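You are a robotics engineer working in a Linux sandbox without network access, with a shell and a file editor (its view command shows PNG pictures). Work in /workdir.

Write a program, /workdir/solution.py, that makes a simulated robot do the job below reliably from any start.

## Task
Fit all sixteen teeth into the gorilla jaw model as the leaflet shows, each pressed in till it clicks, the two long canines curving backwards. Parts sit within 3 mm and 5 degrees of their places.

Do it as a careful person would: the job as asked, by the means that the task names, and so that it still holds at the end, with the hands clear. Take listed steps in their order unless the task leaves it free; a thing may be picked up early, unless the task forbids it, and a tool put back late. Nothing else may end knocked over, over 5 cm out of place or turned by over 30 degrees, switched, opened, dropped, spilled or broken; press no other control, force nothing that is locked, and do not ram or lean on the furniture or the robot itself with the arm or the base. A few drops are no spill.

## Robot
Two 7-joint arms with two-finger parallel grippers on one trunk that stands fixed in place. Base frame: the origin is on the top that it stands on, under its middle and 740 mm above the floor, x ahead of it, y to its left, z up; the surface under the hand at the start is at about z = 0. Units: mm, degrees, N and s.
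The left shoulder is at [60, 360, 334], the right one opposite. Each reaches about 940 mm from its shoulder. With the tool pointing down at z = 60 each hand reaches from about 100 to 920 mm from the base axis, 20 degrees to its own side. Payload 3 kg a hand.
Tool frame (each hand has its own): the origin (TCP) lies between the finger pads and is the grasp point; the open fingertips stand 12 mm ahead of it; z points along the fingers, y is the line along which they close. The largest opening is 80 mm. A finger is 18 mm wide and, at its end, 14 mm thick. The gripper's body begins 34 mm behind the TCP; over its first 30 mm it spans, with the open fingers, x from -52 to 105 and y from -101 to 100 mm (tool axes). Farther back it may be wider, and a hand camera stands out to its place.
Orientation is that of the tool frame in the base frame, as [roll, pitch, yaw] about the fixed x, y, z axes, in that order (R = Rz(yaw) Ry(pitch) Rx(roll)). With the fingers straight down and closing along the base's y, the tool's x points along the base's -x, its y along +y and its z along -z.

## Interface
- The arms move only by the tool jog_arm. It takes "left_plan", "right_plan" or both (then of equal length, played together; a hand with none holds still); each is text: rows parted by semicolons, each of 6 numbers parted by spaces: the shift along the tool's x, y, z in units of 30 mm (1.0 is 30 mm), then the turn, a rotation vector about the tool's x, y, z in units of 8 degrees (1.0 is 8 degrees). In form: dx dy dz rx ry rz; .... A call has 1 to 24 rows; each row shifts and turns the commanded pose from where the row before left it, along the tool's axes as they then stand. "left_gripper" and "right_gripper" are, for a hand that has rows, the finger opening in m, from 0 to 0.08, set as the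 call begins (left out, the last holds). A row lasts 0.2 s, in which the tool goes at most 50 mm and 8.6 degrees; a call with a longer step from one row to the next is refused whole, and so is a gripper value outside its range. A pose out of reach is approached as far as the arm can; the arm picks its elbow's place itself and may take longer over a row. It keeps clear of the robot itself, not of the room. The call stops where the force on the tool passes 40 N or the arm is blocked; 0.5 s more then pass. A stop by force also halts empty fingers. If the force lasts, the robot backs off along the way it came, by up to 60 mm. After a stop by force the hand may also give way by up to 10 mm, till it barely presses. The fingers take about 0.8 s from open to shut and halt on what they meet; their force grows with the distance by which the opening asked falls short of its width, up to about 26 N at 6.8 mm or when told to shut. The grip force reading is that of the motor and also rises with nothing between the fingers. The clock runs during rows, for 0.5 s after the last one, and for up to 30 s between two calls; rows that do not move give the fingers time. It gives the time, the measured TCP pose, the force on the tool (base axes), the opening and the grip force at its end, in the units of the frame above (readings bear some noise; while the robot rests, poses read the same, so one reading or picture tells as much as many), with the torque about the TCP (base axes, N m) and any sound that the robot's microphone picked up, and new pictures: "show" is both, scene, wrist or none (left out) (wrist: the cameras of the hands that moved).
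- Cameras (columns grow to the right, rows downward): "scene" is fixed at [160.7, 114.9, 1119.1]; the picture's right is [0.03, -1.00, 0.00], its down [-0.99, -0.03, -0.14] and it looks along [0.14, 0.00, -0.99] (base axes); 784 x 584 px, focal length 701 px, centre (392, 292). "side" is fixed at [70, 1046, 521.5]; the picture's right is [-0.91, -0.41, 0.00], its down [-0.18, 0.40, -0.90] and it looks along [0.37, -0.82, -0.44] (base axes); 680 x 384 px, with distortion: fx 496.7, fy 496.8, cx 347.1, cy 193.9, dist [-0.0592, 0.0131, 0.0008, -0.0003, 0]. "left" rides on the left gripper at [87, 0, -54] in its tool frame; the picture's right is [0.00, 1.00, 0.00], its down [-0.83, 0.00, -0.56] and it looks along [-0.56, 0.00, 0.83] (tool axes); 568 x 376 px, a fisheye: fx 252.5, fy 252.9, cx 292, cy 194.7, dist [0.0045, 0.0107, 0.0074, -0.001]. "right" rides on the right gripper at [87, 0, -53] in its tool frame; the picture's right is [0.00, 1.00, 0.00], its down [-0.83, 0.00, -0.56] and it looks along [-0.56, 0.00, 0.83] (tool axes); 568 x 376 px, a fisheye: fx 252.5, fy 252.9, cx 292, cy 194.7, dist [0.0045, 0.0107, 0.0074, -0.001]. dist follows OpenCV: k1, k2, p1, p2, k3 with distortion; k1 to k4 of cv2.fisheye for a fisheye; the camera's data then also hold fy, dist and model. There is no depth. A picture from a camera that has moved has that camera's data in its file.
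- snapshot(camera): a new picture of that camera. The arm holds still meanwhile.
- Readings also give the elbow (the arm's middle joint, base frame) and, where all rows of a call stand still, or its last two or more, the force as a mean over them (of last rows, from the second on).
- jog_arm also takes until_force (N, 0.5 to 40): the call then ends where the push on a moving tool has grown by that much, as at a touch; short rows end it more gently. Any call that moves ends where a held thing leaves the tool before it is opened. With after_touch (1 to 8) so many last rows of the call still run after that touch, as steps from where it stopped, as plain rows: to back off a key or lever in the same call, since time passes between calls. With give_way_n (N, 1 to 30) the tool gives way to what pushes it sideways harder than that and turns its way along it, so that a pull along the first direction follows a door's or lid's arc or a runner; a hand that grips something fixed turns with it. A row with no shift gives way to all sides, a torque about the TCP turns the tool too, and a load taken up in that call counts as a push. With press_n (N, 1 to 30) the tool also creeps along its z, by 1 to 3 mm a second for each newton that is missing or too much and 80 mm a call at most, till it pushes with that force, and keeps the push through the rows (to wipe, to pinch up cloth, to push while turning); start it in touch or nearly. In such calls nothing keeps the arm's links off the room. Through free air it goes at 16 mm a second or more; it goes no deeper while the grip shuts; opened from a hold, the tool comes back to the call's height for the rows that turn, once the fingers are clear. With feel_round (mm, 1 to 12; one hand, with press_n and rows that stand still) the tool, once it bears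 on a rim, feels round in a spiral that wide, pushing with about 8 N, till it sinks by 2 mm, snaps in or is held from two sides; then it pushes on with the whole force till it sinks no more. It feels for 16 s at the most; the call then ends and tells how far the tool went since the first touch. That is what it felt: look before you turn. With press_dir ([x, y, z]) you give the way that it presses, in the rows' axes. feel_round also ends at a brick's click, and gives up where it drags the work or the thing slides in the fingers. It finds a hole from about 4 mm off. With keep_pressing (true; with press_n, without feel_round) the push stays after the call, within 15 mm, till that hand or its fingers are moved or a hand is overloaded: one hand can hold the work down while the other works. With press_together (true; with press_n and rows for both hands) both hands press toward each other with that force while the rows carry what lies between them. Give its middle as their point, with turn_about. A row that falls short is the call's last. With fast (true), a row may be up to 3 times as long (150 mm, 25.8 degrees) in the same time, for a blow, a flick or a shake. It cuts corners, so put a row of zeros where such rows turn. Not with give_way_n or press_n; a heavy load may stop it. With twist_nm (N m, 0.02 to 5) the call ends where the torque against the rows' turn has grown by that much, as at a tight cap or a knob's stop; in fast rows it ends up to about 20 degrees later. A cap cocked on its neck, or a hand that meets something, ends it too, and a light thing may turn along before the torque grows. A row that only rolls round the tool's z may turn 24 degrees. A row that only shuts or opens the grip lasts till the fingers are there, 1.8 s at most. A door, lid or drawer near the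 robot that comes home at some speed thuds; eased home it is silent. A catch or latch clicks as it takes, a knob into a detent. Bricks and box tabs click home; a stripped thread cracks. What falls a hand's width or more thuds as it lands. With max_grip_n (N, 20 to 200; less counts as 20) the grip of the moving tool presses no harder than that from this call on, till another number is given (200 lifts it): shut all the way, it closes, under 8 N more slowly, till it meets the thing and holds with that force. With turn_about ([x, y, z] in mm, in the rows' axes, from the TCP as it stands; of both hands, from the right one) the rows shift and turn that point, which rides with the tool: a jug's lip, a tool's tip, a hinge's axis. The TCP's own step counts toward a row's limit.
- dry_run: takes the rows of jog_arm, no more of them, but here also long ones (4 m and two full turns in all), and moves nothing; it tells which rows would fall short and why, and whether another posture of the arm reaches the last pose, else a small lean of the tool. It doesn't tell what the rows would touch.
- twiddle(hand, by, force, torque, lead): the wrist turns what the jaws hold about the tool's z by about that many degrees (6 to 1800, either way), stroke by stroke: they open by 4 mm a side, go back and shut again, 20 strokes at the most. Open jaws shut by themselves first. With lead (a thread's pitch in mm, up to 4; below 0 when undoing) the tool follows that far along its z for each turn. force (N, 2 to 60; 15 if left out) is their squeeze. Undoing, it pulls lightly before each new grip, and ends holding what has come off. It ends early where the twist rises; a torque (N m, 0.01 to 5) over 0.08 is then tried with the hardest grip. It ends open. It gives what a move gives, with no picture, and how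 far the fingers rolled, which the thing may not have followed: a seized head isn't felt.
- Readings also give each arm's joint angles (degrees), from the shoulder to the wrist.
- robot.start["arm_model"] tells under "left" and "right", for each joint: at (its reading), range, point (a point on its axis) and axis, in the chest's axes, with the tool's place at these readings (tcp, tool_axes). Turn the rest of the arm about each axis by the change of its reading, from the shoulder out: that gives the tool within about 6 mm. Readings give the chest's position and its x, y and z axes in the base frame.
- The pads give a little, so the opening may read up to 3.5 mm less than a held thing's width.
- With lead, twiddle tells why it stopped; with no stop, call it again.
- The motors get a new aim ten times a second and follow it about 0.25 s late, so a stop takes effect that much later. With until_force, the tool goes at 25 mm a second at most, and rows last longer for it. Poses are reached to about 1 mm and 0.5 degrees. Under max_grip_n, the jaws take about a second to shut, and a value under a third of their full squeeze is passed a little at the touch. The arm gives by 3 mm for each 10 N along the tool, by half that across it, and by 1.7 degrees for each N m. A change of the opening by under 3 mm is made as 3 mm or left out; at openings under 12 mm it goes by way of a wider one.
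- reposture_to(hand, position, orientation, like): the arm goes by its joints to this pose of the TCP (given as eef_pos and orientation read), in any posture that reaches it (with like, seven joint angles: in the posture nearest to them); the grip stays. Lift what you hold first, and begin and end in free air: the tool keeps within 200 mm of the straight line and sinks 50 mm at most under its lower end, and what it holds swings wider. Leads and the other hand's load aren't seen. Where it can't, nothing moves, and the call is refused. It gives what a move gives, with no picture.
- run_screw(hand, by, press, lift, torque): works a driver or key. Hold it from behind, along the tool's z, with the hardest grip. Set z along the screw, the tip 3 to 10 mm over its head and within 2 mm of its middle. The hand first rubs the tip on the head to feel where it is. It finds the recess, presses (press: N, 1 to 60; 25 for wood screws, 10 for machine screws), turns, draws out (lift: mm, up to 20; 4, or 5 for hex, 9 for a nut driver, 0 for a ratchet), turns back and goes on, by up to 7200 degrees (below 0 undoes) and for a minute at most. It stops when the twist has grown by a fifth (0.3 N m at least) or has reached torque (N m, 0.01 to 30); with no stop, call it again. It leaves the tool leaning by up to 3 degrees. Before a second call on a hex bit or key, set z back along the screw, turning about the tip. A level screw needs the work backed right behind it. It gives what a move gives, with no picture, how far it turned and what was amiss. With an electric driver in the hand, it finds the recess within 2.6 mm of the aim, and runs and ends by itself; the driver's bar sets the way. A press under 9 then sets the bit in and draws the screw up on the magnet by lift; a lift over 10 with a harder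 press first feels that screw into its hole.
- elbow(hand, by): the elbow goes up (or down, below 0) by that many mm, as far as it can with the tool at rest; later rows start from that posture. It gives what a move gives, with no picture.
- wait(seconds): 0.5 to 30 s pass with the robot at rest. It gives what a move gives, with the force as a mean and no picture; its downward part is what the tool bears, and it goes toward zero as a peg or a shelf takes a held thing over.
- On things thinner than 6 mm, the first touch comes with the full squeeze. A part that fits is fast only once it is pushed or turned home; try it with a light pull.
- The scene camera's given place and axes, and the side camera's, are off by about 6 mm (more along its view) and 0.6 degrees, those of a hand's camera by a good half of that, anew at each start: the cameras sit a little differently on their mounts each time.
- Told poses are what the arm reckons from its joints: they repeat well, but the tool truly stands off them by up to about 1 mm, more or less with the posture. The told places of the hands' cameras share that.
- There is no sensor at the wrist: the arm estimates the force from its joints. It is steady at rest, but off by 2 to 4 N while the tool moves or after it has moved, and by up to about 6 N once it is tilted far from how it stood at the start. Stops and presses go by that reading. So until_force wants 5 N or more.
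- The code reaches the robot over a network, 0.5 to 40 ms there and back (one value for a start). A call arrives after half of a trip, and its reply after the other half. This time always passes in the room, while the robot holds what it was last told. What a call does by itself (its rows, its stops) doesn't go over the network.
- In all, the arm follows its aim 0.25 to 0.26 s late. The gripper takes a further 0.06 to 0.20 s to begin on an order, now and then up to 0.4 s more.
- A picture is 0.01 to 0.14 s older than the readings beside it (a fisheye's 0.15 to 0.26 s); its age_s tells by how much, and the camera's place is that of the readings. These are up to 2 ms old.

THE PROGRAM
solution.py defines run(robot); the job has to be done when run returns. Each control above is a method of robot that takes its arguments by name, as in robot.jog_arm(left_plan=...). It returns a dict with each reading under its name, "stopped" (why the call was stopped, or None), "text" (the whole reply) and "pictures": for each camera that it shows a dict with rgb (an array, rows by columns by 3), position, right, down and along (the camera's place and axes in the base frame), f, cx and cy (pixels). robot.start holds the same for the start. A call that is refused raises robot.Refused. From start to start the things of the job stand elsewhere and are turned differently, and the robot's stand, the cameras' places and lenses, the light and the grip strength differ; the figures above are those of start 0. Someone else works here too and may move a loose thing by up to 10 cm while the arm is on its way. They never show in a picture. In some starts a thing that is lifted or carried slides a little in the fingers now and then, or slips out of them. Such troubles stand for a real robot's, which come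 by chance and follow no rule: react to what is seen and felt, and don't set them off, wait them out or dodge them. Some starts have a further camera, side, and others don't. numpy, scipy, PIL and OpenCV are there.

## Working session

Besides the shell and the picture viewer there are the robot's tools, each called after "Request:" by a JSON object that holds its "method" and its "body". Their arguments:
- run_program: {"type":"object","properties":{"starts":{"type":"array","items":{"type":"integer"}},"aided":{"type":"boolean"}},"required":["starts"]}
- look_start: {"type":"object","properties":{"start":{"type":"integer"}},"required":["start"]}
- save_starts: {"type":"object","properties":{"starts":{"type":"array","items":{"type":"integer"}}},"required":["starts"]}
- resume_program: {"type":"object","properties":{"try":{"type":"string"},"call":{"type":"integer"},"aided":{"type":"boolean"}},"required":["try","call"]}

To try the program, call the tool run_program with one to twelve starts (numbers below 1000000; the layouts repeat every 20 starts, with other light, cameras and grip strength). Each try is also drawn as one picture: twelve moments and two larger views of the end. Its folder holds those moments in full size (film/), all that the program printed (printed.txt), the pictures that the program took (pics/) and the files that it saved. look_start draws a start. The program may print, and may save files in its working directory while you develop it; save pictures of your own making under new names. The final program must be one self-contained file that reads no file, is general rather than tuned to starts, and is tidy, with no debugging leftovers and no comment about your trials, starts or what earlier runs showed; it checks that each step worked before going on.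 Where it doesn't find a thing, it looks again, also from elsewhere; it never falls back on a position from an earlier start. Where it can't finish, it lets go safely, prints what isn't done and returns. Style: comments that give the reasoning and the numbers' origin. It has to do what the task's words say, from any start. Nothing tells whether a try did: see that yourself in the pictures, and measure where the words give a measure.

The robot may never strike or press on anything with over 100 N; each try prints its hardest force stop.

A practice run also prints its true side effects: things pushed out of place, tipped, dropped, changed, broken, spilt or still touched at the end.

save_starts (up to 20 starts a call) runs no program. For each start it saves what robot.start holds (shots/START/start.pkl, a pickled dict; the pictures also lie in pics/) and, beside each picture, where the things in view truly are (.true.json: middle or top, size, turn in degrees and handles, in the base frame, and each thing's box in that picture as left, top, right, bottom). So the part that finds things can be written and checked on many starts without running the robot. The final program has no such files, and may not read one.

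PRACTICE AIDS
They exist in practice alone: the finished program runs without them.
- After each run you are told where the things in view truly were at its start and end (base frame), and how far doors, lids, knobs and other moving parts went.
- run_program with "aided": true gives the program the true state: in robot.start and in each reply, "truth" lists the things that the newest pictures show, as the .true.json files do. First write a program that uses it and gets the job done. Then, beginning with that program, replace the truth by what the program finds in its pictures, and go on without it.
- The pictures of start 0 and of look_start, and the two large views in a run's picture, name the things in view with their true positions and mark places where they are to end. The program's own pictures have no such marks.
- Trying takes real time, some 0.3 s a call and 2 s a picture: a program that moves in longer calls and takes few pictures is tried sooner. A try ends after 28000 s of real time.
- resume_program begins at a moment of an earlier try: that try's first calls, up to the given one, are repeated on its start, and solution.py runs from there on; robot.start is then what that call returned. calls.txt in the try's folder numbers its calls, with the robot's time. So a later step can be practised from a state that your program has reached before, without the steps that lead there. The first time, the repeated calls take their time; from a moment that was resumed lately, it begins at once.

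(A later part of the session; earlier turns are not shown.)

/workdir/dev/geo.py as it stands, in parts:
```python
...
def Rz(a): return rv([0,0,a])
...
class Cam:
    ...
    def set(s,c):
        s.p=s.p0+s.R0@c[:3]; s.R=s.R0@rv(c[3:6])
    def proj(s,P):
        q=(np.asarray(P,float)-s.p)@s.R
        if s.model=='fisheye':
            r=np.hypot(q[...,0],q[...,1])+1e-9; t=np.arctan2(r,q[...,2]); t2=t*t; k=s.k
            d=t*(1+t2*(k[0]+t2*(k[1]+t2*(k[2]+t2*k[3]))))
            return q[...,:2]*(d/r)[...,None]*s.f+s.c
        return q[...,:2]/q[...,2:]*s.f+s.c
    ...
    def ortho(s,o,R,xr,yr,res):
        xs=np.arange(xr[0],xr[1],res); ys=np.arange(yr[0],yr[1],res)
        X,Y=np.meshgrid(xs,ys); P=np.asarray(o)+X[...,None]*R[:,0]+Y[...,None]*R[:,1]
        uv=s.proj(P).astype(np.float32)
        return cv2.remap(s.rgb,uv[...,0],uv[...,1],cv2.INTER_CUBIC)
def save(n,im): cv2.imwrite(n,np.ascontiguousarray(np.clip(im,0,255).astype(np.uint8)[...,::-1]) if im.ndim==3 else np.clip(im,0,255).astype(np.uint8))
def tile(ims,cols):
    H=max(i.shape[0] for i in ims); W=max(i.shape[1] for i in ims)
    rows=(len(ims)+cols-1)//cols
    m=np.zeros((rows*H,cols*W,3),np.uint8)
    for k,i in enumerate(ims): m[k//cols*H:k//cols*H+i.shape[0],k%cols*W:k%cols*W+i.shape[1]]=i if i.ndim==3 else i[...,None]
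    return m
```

```bash
cd /workdir; head -40 runs/003_start0/printed.txt; cat > dev/t3.py <<'EOF'
from geo import *
L=pickle.load(open('../runs/003_start0/log.pkl','rb'))
T=dict([('can',[468,590,11]),('mol70',[339,498,12]),('inc94',[530,376,9]),('pre',[511,264,10]),('mol66',[533,44,11]),('inc86',[319,-27,7])])
def crop(c,t,mm,n):
    d=np.array(t)-c.p; d/=np.linalg.norm(d); x=np.cross(d,[0,0,1]); x/=np.linalg.norm(x); y=np.cross(d,x)
    return c.ortho(t,np.array([x,y,d]).T,(-mm,mm),(-mm,mm),2*mm/n)
for name,tags in (('a',['can','mol70','mol66']),('b',['inc94','inc86','pre'])):
    ims=[crop(Cam(d['pic']),T[d['tag']],36 if d['tag']=='can' else 27,320) for d in L if d['tag'] in tags]
    save(f'../v/{name}.png',tile(ims,6))
EOF
cd dev; python3 t3.py
```

```text
right go [ 350. -450.  300.] err [ 1.2  0.2 -0.7] [ 0.  -0.1 -0. ] F [0.4, -0.2, -0.2] gap 80.0 q [3.0, -46.3, -20.0, 162.2, -16.1, 63.1, -3.7]
[494.7, 454.4, 251.7] [180.0, -0.1, -179.9]
[494.7, 454.4, 251.7] [180.0, -0.1, -179.9]
[494.7, 454.4, 251.6] [180.0, -0.1, -179.9]
[494.7, 454.4, 251.7] [180.0, -0.1, -179.9]
[494.7, 454.4, 251.7] [180.0, -0.1, -179.9]
[494.7, 454.4, 251.7] [180.0, -0.1, -179.9]
[494.7, 455.6, 251.7] [180.0, -0.2, -179.9]
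[494.7, 455.5, 251.7] [180.0, -0.2, -179.9]
[494.7, 455.5, 251.7] [180.0, -0.1, -179.9]
[494.5, 456.4, 251.6] [180.0, -0.2, -179.9]
time_s: 10.7
left_eef_pos: [494.5, 456.4, 251.6]
left_orientation: [180.0, -0.2, -179.9]
left_contact_force: [0.4, 0.1, 0.4]
left_moment: [0.01, -0.08, -0.03]
left_finger_gap: 80.0
left_gripper_force: 0.1
left_joint angles: [-12.0, -11.1, -0.5, 144.0, -0.2, 47.2, -12.2]
left_elbow: [79.9, 364.9, 660.0]
right_eef_pos: [351.2, -449.8, 299.3]
right_orientation: [-180.0, 0.1, -180.0]
right_contact_force: [0.4, -0.2, -0.1]
right_moment: [0.06, 0.08, -0.07]
right_finger_gap: 80.0
right_gripper_force: 0.1
right_joint angles: [3.0, -46.3, -20.0, 162.2, -16.1, 63.1, -3.7]
right_elbow: [-113.1, -397.1, 608.0]
left joints allow a turn about the tool's z of: [200.0, -130.0]
chest position: [-0.1, 0.0, 334.1]
chest axes: [[1.0, 0.0, 0.0], [0.0, 1.0, 0.0], [0.0, 0.0, 1.0]]
jaw 0 85 150 14.4 [ 0.2  0.3 -0.5]
jaw -90 85 150 18.5 [-0.3  0.3 -0. ]
rackL 0 56 130 22.7 [-0.6 -0.3 -0.6]
rackL 0 85 130 26.8 [ 0.1  0.6 -0.4]
rackL 90 70 130 31.5 [-0.2  0.3  0.1]
rackL -45 30 130 38.2 [ 0.1  0.  -0.4]
rackR 0 56 130 45.1 [ 0.1  0.6 -0.4]
rackR 0 85 130 49.1 [-0.4 -0.7 -0.1]
rackR -90 56 130 54.1 [ 0.  -0.7 -1.4]
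```

View /workdir/v/a.png

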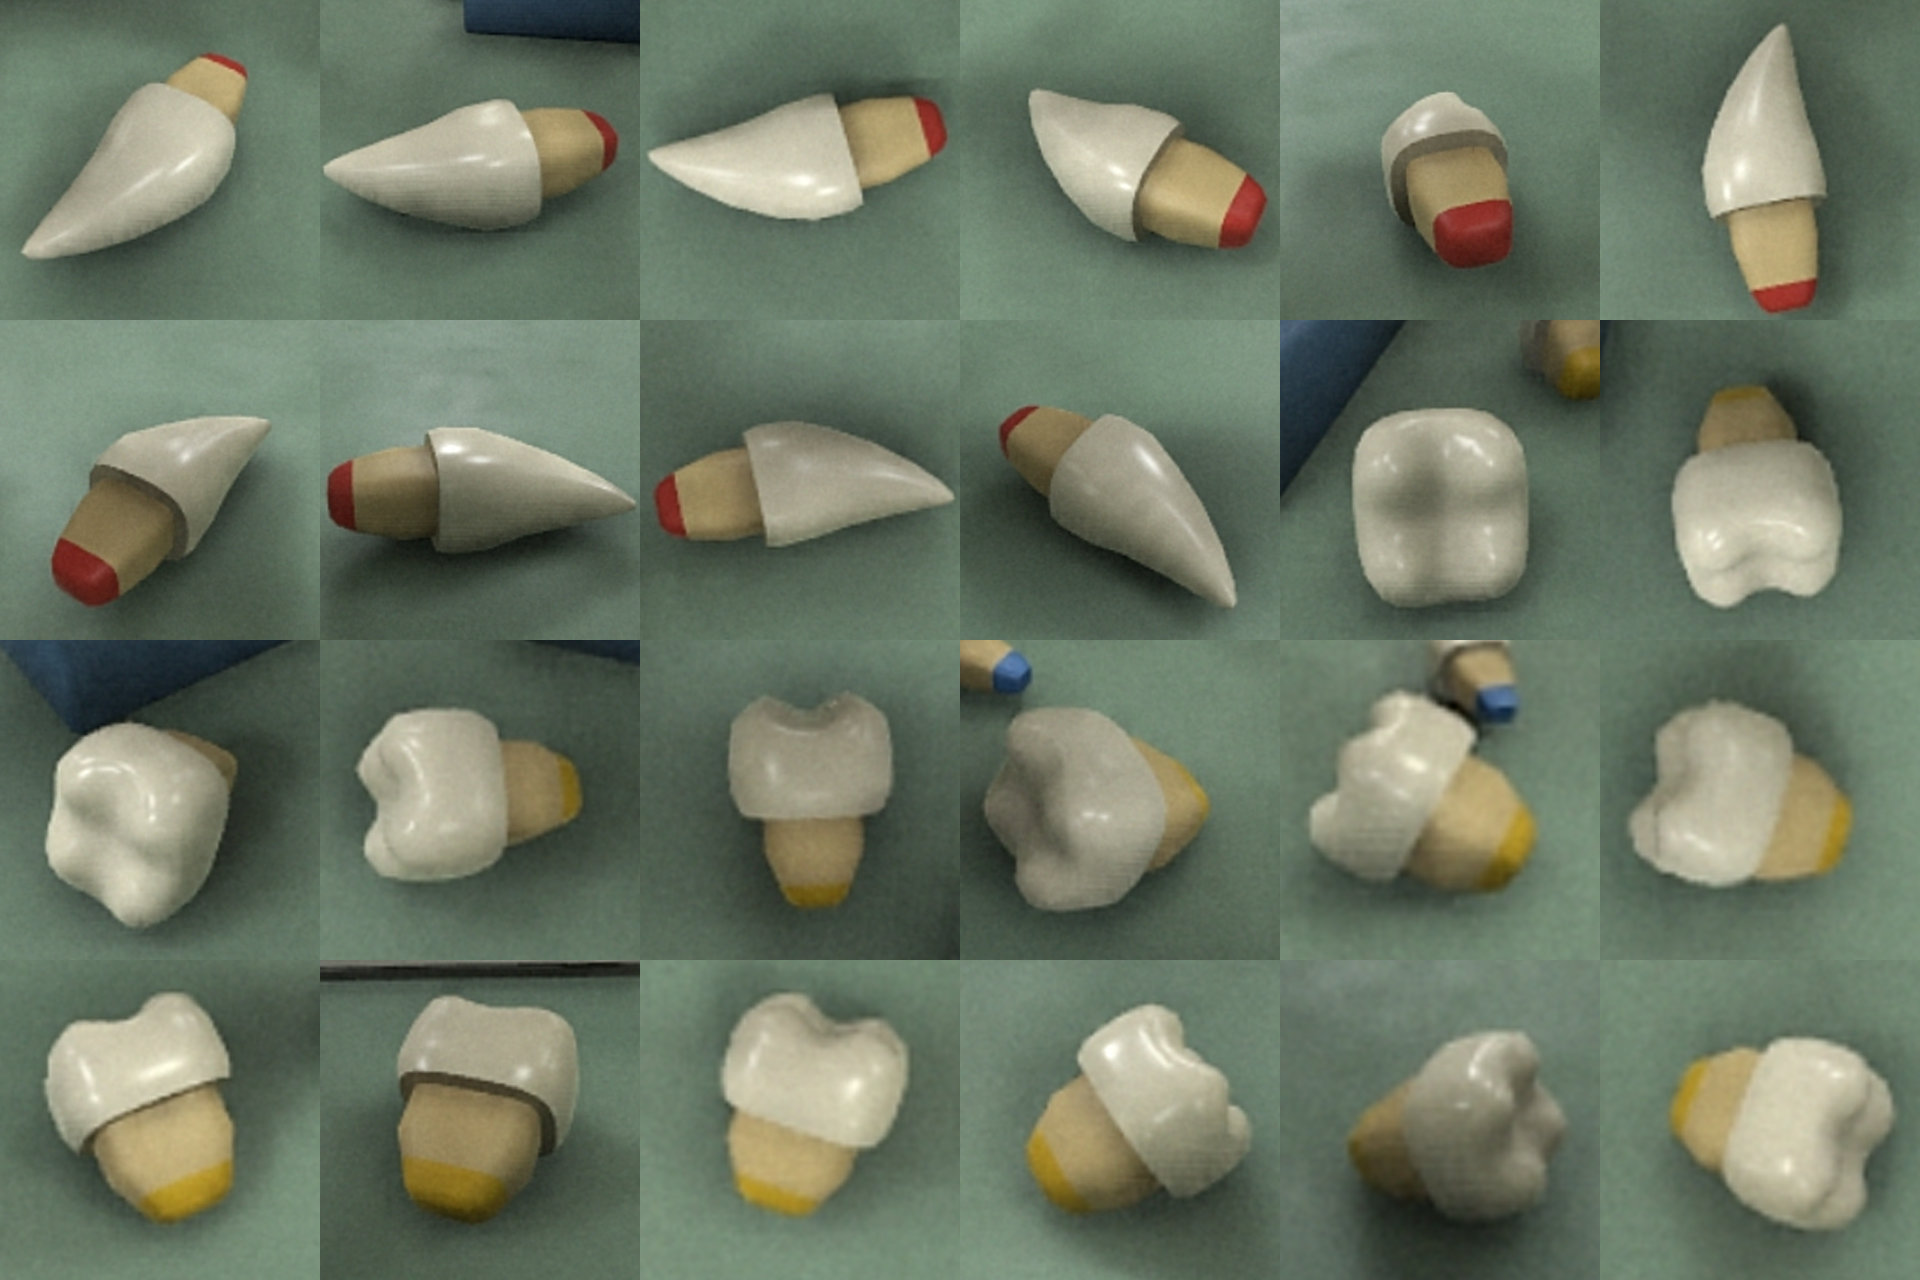

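View /workdir/v/b.png

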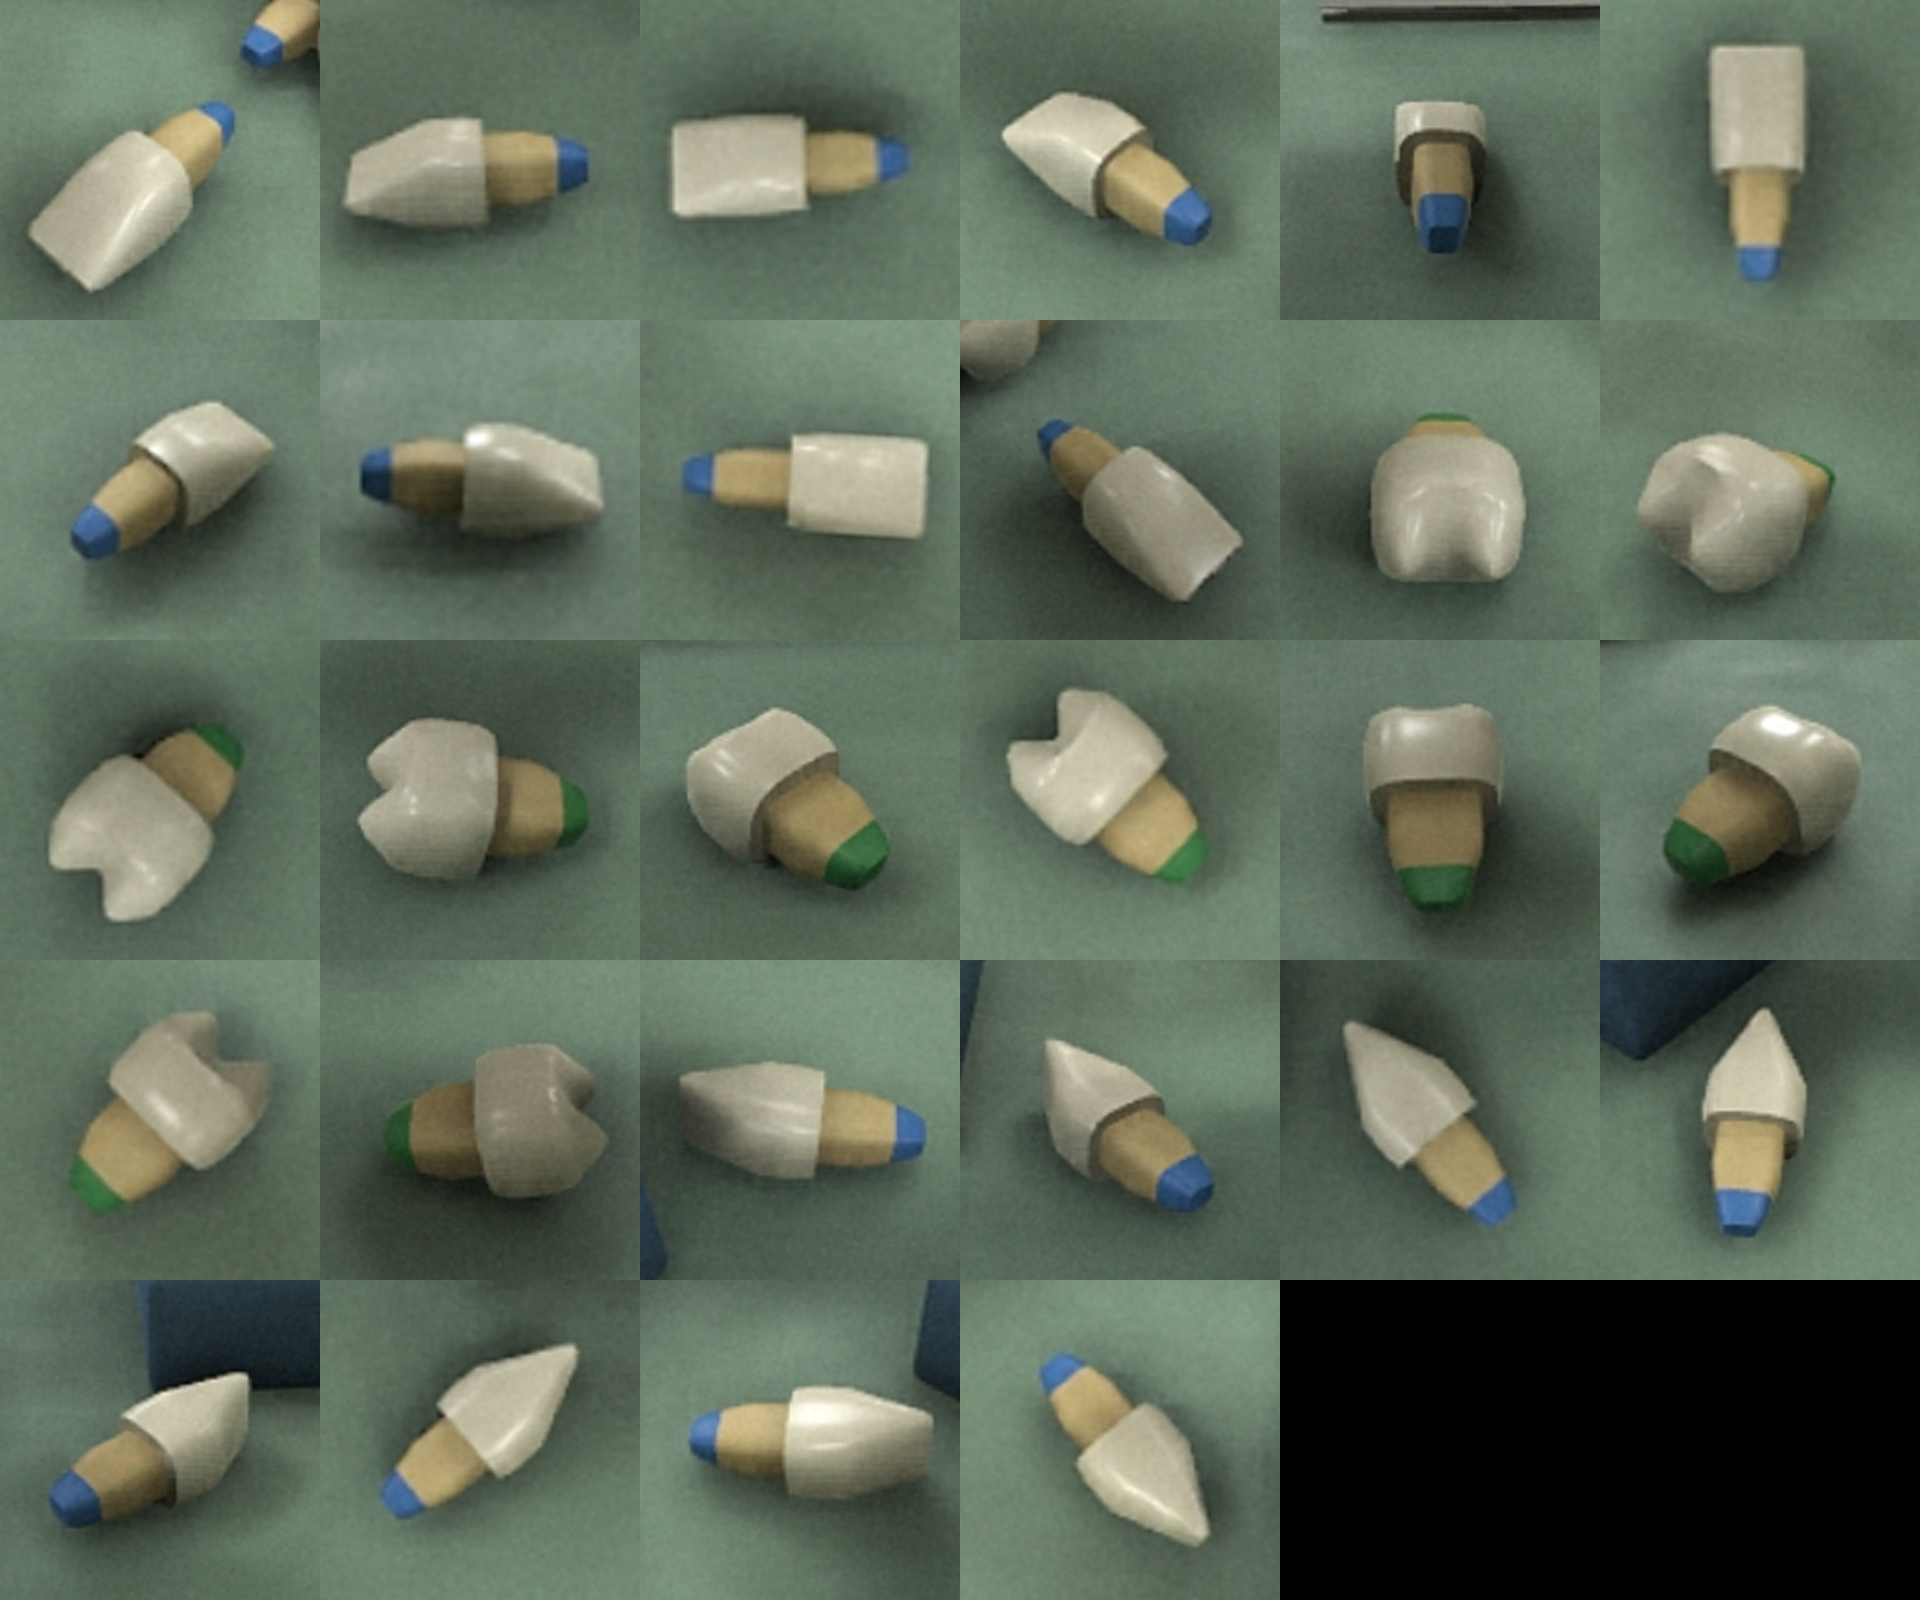

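```bash
cd /workdir/dev; cat > t4.py <<'EOF'
from geo import *
L=pickle.load(open('../runs/003_start0/log.pkl','rb'))
ims=[]
for d in L:
    if d['tag']=='rackL': ims.append(Cam(d['pic']).ortho([400,390,27],Rz(90),(-130,130),(-90,90),1/3))
for d in L:
    if d['tag']=='rackR': ims.append(Cam(d['pic']).ortho([410,-125,27],Rz(90),(-130,130),(-90,90),1/3))
save('../v/a.png',tile([ims[i] for i in (0,1,2,4,5,6)],2))
J=[Cam(d['pic']) for d in L if d['tag']=='jaw']
save('../v/b.png',tile([c.ortho([263,138,45],Rz(99),(-80,80),(-120,100),1/6) for c in J],2))
EOF
python3 t4.py
```

```text
(no output)
```

View /workdir/v/a.png

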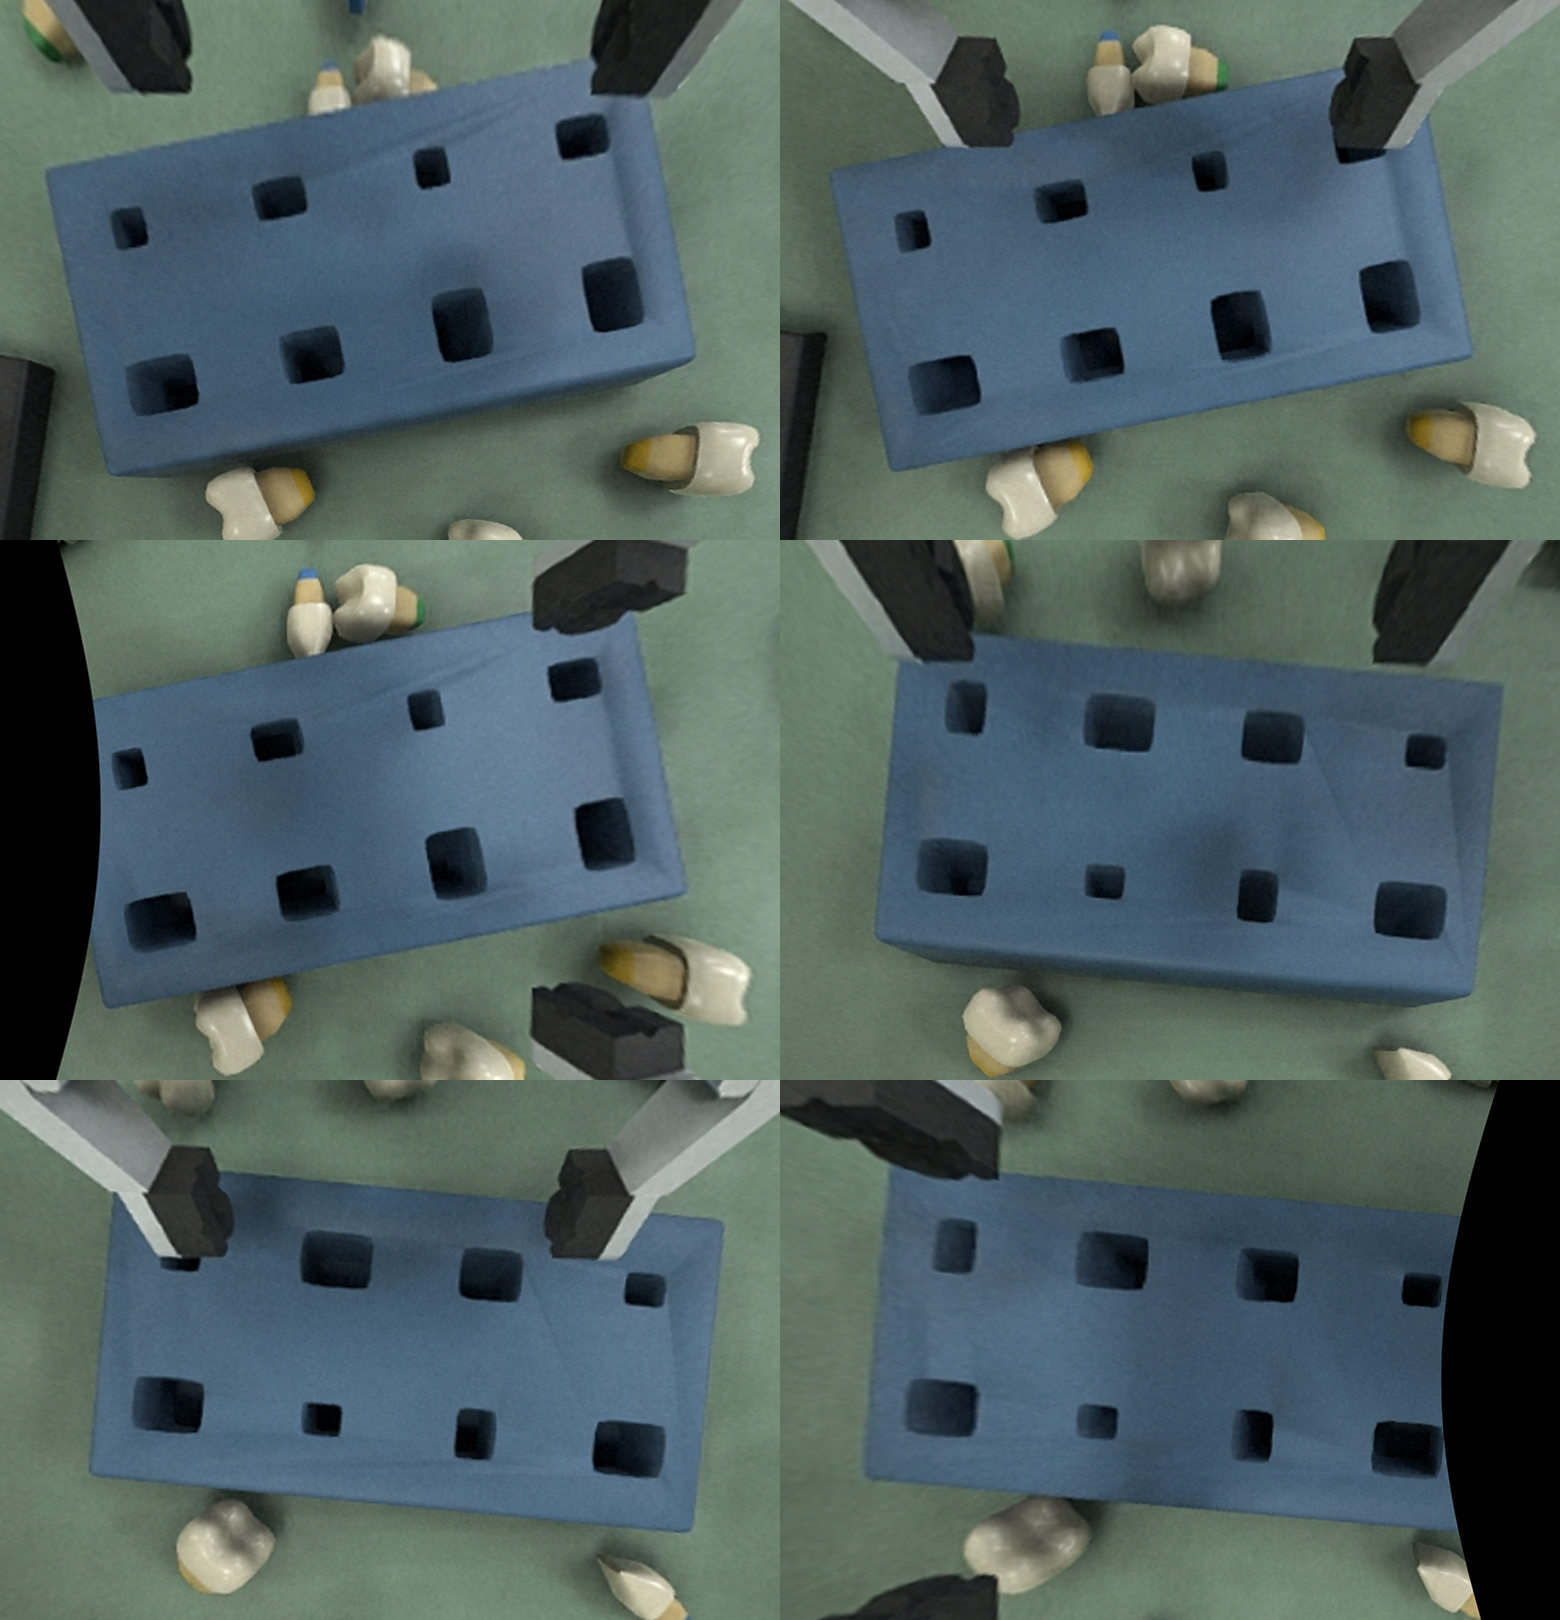

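View /workdir/v/b.png

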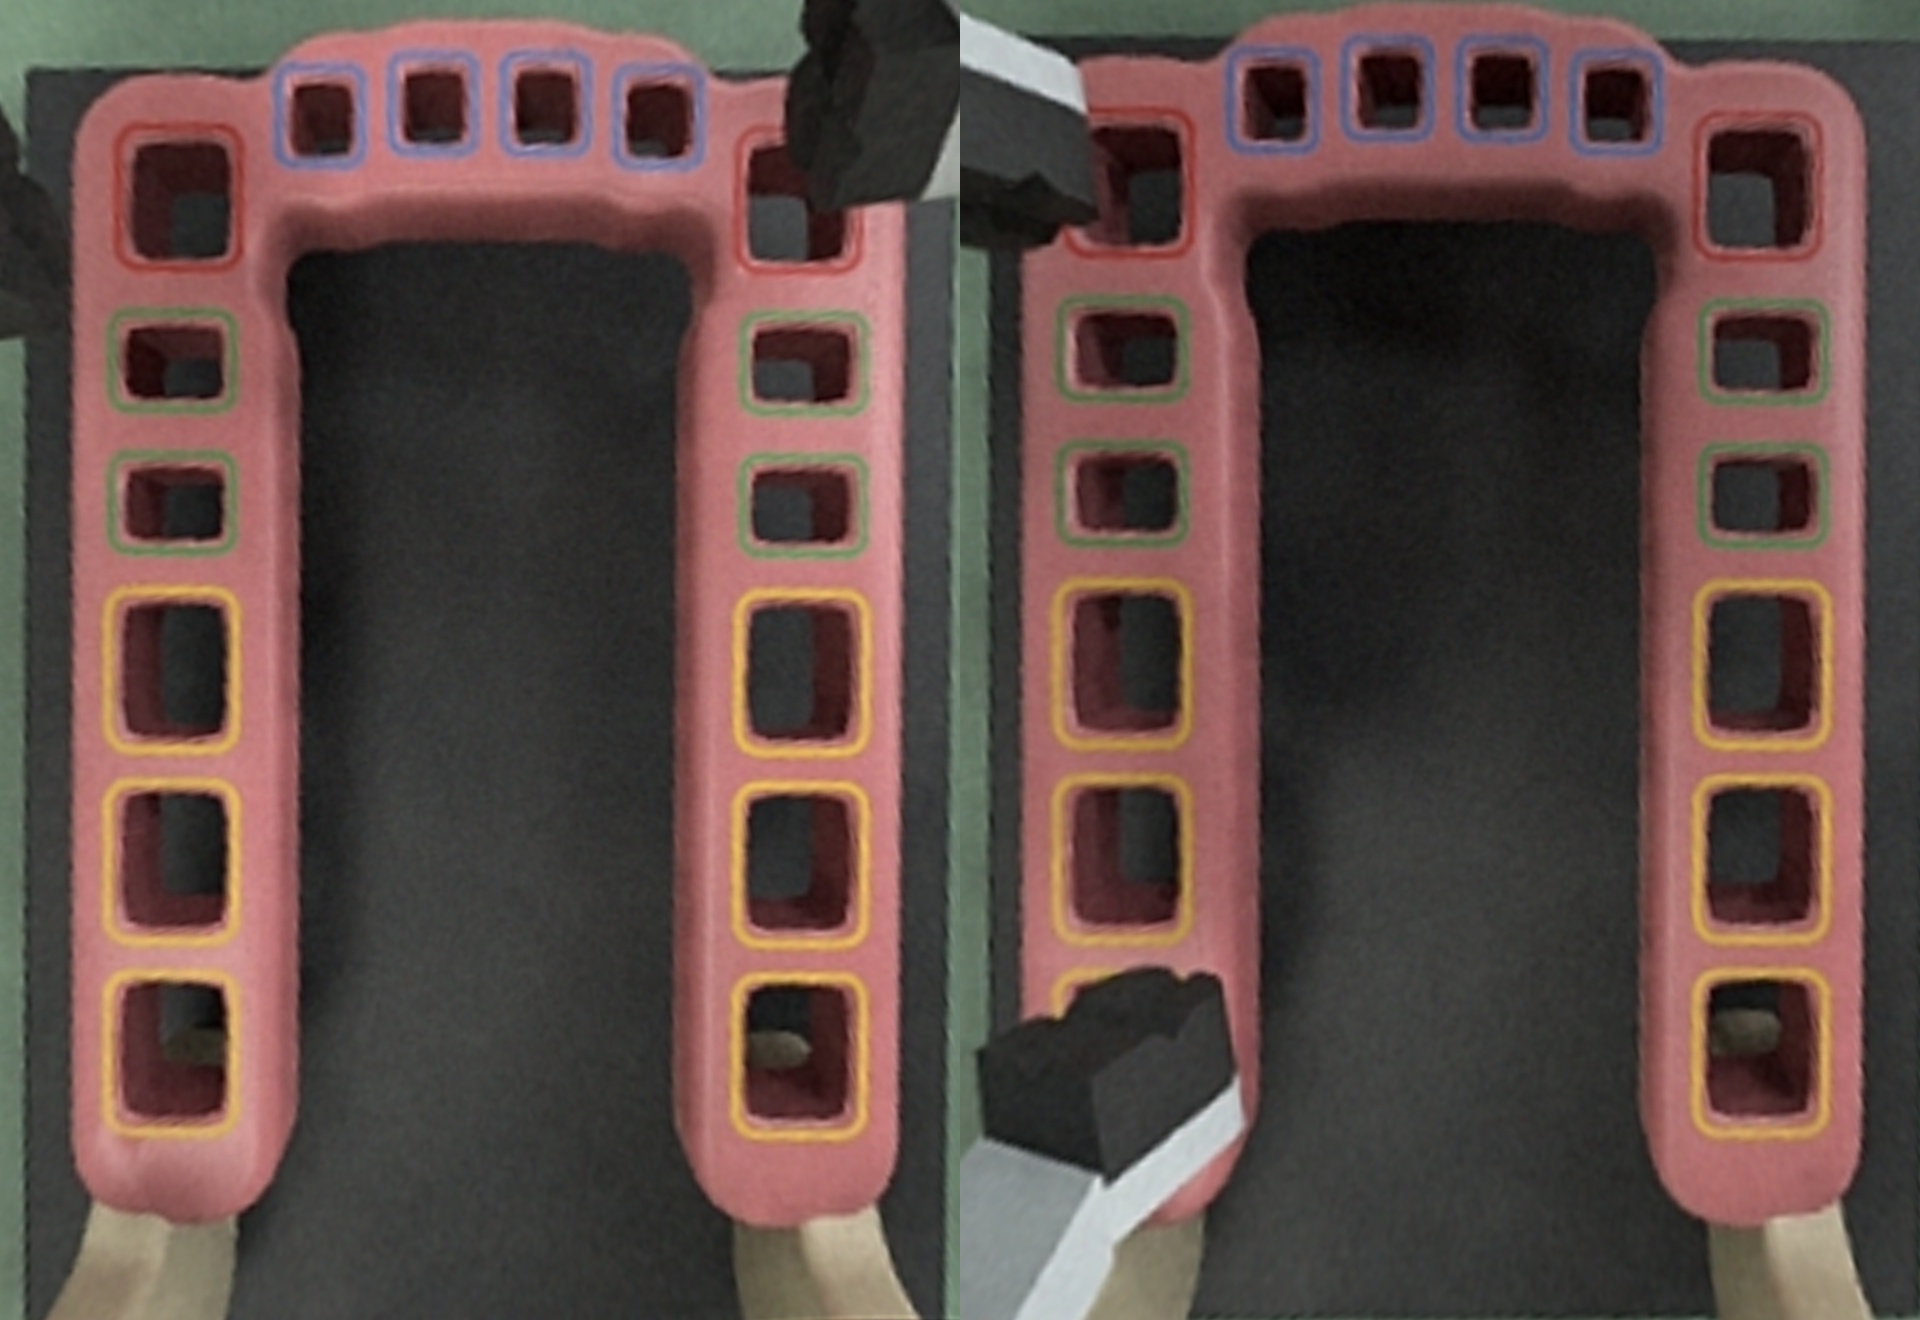

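```bash
cd /workdir/dev; cat > cal1.py <<'EOF'
from geo import *
from scipy.optimize import least_squares
from scipy import ndimage as ndi
L=pickle.load(open('../runs/003_start0/log.pkl','rb'))
cams=[Cam(d['pic']) for d in L]
P=dict(X=52,yc=-79,yp1=-52,yp2=-28,ym1=0,ym2=31,ym3=63,xi1=9.3,xi2=28,yi1=-95.5,yi2=-93.5,zj=45,
  mx=8.5,my=11,px=8,py=6,cx=8.3,cy=9.6,ix=5,iy=6.3,zr=27,gx=50,gy=50,rx=100,ry=50,rg=0.7,bx=95,by=130,zb=8,boy=0,
  jx=263,jy=138,ja=99,lx=399,ly=383,la=79,Rx=408,Ry=-127,Ra=93,c0=0,c1=0,c2=0,c3=0,c4=0,c5=0)
K=list(P); x=np.array([P[k] for k in K],float)
def rect(cx,cy,hx,hy,z,n=3,fr=.5):
    u=np.linspace(-fr,fr,n); o=np.ones(n)
    p=np.vstack([np.c_[hx*o,u*hy],np.c_[-hx*o,u*hy],np.c_[u*hx,hy*o],np.c_[u*hx,-hy*o]])
    N=np.repeat([[1,0,0],[-1,0,0],[0,1,0],[0,-1,0.]],n,0)
    return np.c_[p+[cx,cy],z+0*p[:,0]],N
def model(x):
    p=dict(zip(K,x)); out=[]
    S={t:(p[t+'x'],p[t+'y']) for t in 'mpci'}
    so=[(s*p['X'],p[k],k[1]) for s in(-1,1) for k in('yc','yp1','yp2','ym1','ym2','ym3')]+[(s*p['xi%d'%i],p['yi%d'%i],'i') for s in(-1,1) for i in(1,2)]
    def add(PN,R,t,ch): out.append((PN[0]@R.T+t,PN[1]@R.T,np.tile(ch,(len(PN[0]),1))))
    for a,b,t in so: add(rect(a,b,*S[t],p['zj']),Rz(p['ja']),[p['jx'],p['jy'],0],[1,0,0])
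    add(rect(0,p['boy'],p['bx'],p['by'],p['zb'],12,.9),Rz(p['ja']),[p['jx'],p['jy'],0],[0,1,0])
    for n,pat in(('l','ipip'+'McCm'.replace('McCm','MCmm')),('R','PMCI'+'MIPM')):
        R=Rz(p[n+'a']); t=[p[n+'x'],p[n+'y'],0]
        for i,c in enumerate(pat):
            hx,hy=S[c.lower()]
            if c.isupper(): hx,hy=hy,hx
            add(rect((i%4-1.5)*p['gx'],(i//4-.5)*p['gy'],hx+p['rg'],hy+p['rg'],p['zr']),R,t,[0,.5,.5])
        add(rect(0,0,p['rx'],p['ry'],p['zr'],10,.9),R,t,[.5,.5,-1])
    return [np.vstack(a) for a in zip(*out)]
def meas(c,W,N,ch,rng):
    uv=c.proj(W); T=np.cross([0,0,1],N); t=c.proj(W+.1*T)-uv; sc=np.linalg.norm(c.proj(W+.1*N)-uv,axis=1)*10
    n=np.c_[t[:,1],-t[:,0]]; n/=np.linalg.norm(n,axis=1)[:,None]; n*=np.sign(((c.proj(W+.1*N)-uv)*n).sum(1))[:,None]
    s=np.arange(-rng-1,rng+1.01,.25); q=(uv[:,None]+s[:,None]*n[:,None]).astype(np.float32)
    pr=(cv2.remap(c.f32,q[...,0],q[...,1],cv2.INTER_CUBIC)*ch[:,None]).sum(-1)
    g=ndi.gaussian_filter1d(pr,2,axis=1,order=1)[:,4:-4]*4; s=s[4:-4]; k=g.argmax(1); i=np.arange(len(k)); kk=np.clip(k,1,len(s)-2)
    a,b,d=g[i,kk-1],g[i,kk],g[i,kk+1]; off=s[kk]+.25*np.clip(.5*(a-d)/(a-2*b+d-1e-9),-1,1)
    out=ch[:,1]+ch[:,0]*0
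    outer=(ch[:,1]==1)|(ch[:,2]==-1)
    ok=(k==kk)&(b>7)&(uv[:,0]>20)&(uv[:,0]<548)&(uv[:,1]>8)&(uv[:,1]<255)&(sc>.9)&(np.hypot(*(uv-c.c).T)<262)&(~outer|(((c.p-W)*N).sum(1)<0))
    return ok,uv+off[:,None]*n,n
for c in cams: c.f32=c.rgb.astype(np.float32)
use=range(len(cams)); V=np.zeros((len(cams),6))
for it,rng in enumerate((6,5,4,3,2,2,2,2)):
    W,N,ch=model(x); M=[]
    for i in use:
        cams[i].set(x[-6:]+V[i]); M.append(meas(cams[i],W,N,ch,rng))
    free=np.array([it>=2 or k[0] in'jlR' or k in('zj','zr') or (k[0]=='c' and k[1].isdigit()) for k in K])
    def one(i,W,cc):
        ok,q,n=M[i]; cams[i].set(cc); return ((cams[i].proj(W[ok])-q[ok])*n[ok]).sum(1)
    # Schur-free plain Gauss-Newton with per-view corrections under a prior
    nf=free.sum(); idx=np.flatnonzero(free)
    for sub in range(3):
        W=model(x)[0]; dW=[model(x+1e-3*np.eye(len(x))[j])[0] for j in idx]
        H=np.zeros((nf+6*len(cams),)*2); g=np.zeros(len(H)); rs=[]
        for i in use:
            cc=x[-6:]+V[i]; r=one(i,W,cc); rs.append(r)
            if len(r)==0: continue
            J=[(one(i,w,cc+1e-3*np.eye(len(x))[j][-6:])-r)/1e-3 for j,w in zip(idx,dW)]; J=np.array(J+J[-6:]).T
            w=1/(1+(r/(0.15*rng))**2)/0.5**2; ii=np.r_[np.arange(nf),nf+6*i+np.arange(6)]
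            H[np.ix_(ii,ii)]+=J.T@(J*w[:,None]); g[ii]+=J.T@(w*r)
        pw=np.tile([1/.4**2]*3+[1/.06**2]*3,len(cams)); H[nf:,nf:]+=np.diag(pw); g[nf:]+=pw*V.ravel(); H[:nf,:nf]+=np.eye(nf)*1e-3
        d=-np.linalg.solve(H,g); x[idx]+=d[:nf]; V+=d[nf:].reshape(-1,6)
    r=np.concatenate(rs); print(it,len(r),np.median(abs(r)))
print({k:round(v,2) for k,v in zip(K,x.tolist())}); print(V.std(0)); print(V[:14])
pickle.dump((dict(zip(K,x)),V),open('cal003.pkl','wb'))
W=model(x)[0]; ims=[]
for i in (0,1,2,8):
    c=cams[i]; c.set(x[-6:]+V[i]); im=cv2.resize(c.rgb,None,fx=1.7,fy=1.7,interpolation=cv2.INTER_CUBIC)
    for u,ok in zip((c.proj(W)+.5)*1.7-.5,M[i][0]): cv2.circle(im,(int(round(u[0])),int(round(u[1]))),1,(0,255,0) if ok else (255,0,0),-1)
    ims.append(im)
save('../v/a.png',tile(ims,2))
EOF
time python3 cal1.py
```

```text
0 1294 0.7306937652658207
1 1583 0.5659503850639528
2 1698 0.23072797424891872
3 1849 0.19403045476006833
4 1834 0.19332974601760236
5 1833 0.19087316375199417
6 1821 0.18574259127644
7 1819 0.18720912939009302
{'X': 50.11, 'yc': -73.81, 'yp1': -48.68, 'yp2': -26.79, 'ym1': -0.82, 'ym2': 30.15, 'ym3': 61.66, 'xi1': 9.06, 'xi2': 27.16, 'yi1': -96.72, 'yi2': -94.66, 'zj': 48.21, 'mx': 8.25, 'my': 10.76, 'px': 7.75, 'py': 5.78, 'cx': 7.73, 'cy': 9.21, 'ix': 4.76, 'iy': 5.77, 'zr': 27.49, 'gx': 50.0, 'gy': 51.83, 'rx': 98.66, 'ry': 50.9, 'rg': 0.65, 'bx': 93.77, 'by': 122.74, 'zb': 11.32, 'boy': -5.3, 'jx': 264.88, 'jy': 139.38, 'ja': 98.92, 'lx': 402.4, 'ly': 383.72, 'la': 78.49, 'Rx': 409.99, 'Ry': -120.24, 'Ra': 95.09, 'c0': 0.24, 'c1': 0.92, 'c2': 2.51, 'c3': 0.19, 'c4': -0.18, 'c5': 0.22}
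[0.376 0.442 0.553 0.029 0.032 0.022]
[[ 0.335  0.474 -0.553 -0.014  0.031  0.026]
 [-0.207 -0.333  0.505  0.004 -0.01  -0.039]
 [-0.03  -0.435 -0.15   0.054  0.02  -0.027]
 [ 0.195 -0.129 -1.325  0.019  0.01   0.016]
 [ 0.543  0.93  -1.125 -0.034  0.036  0.009]
 [ 0.291 -0.718  0.193  0.071  0.018  0.028]
 [-0.833 -0.235 -0.14   0.021 -0.034  0.014]
 [ 0.029 -0.916  0.613  0.055  0.02   0.044]
 [-0.194 -0.871  0.831  0.046  0.01  -0.048]
 [ 0.041  0.152  0.535 -0.068  0.01   0.018]
 [ 0.     0.     0.     0.     0.     0.   ]
 [ 0.     0.     0.     0.     0.     0.   ]
 [ 0.     0.     0.     0.     0.     0.   ]
 [ 0.14   0.127  0.179 -0.004  0.016 -0.008]]
real	0m5.803s
user	0m5.578s
sys	0m0.328s
```

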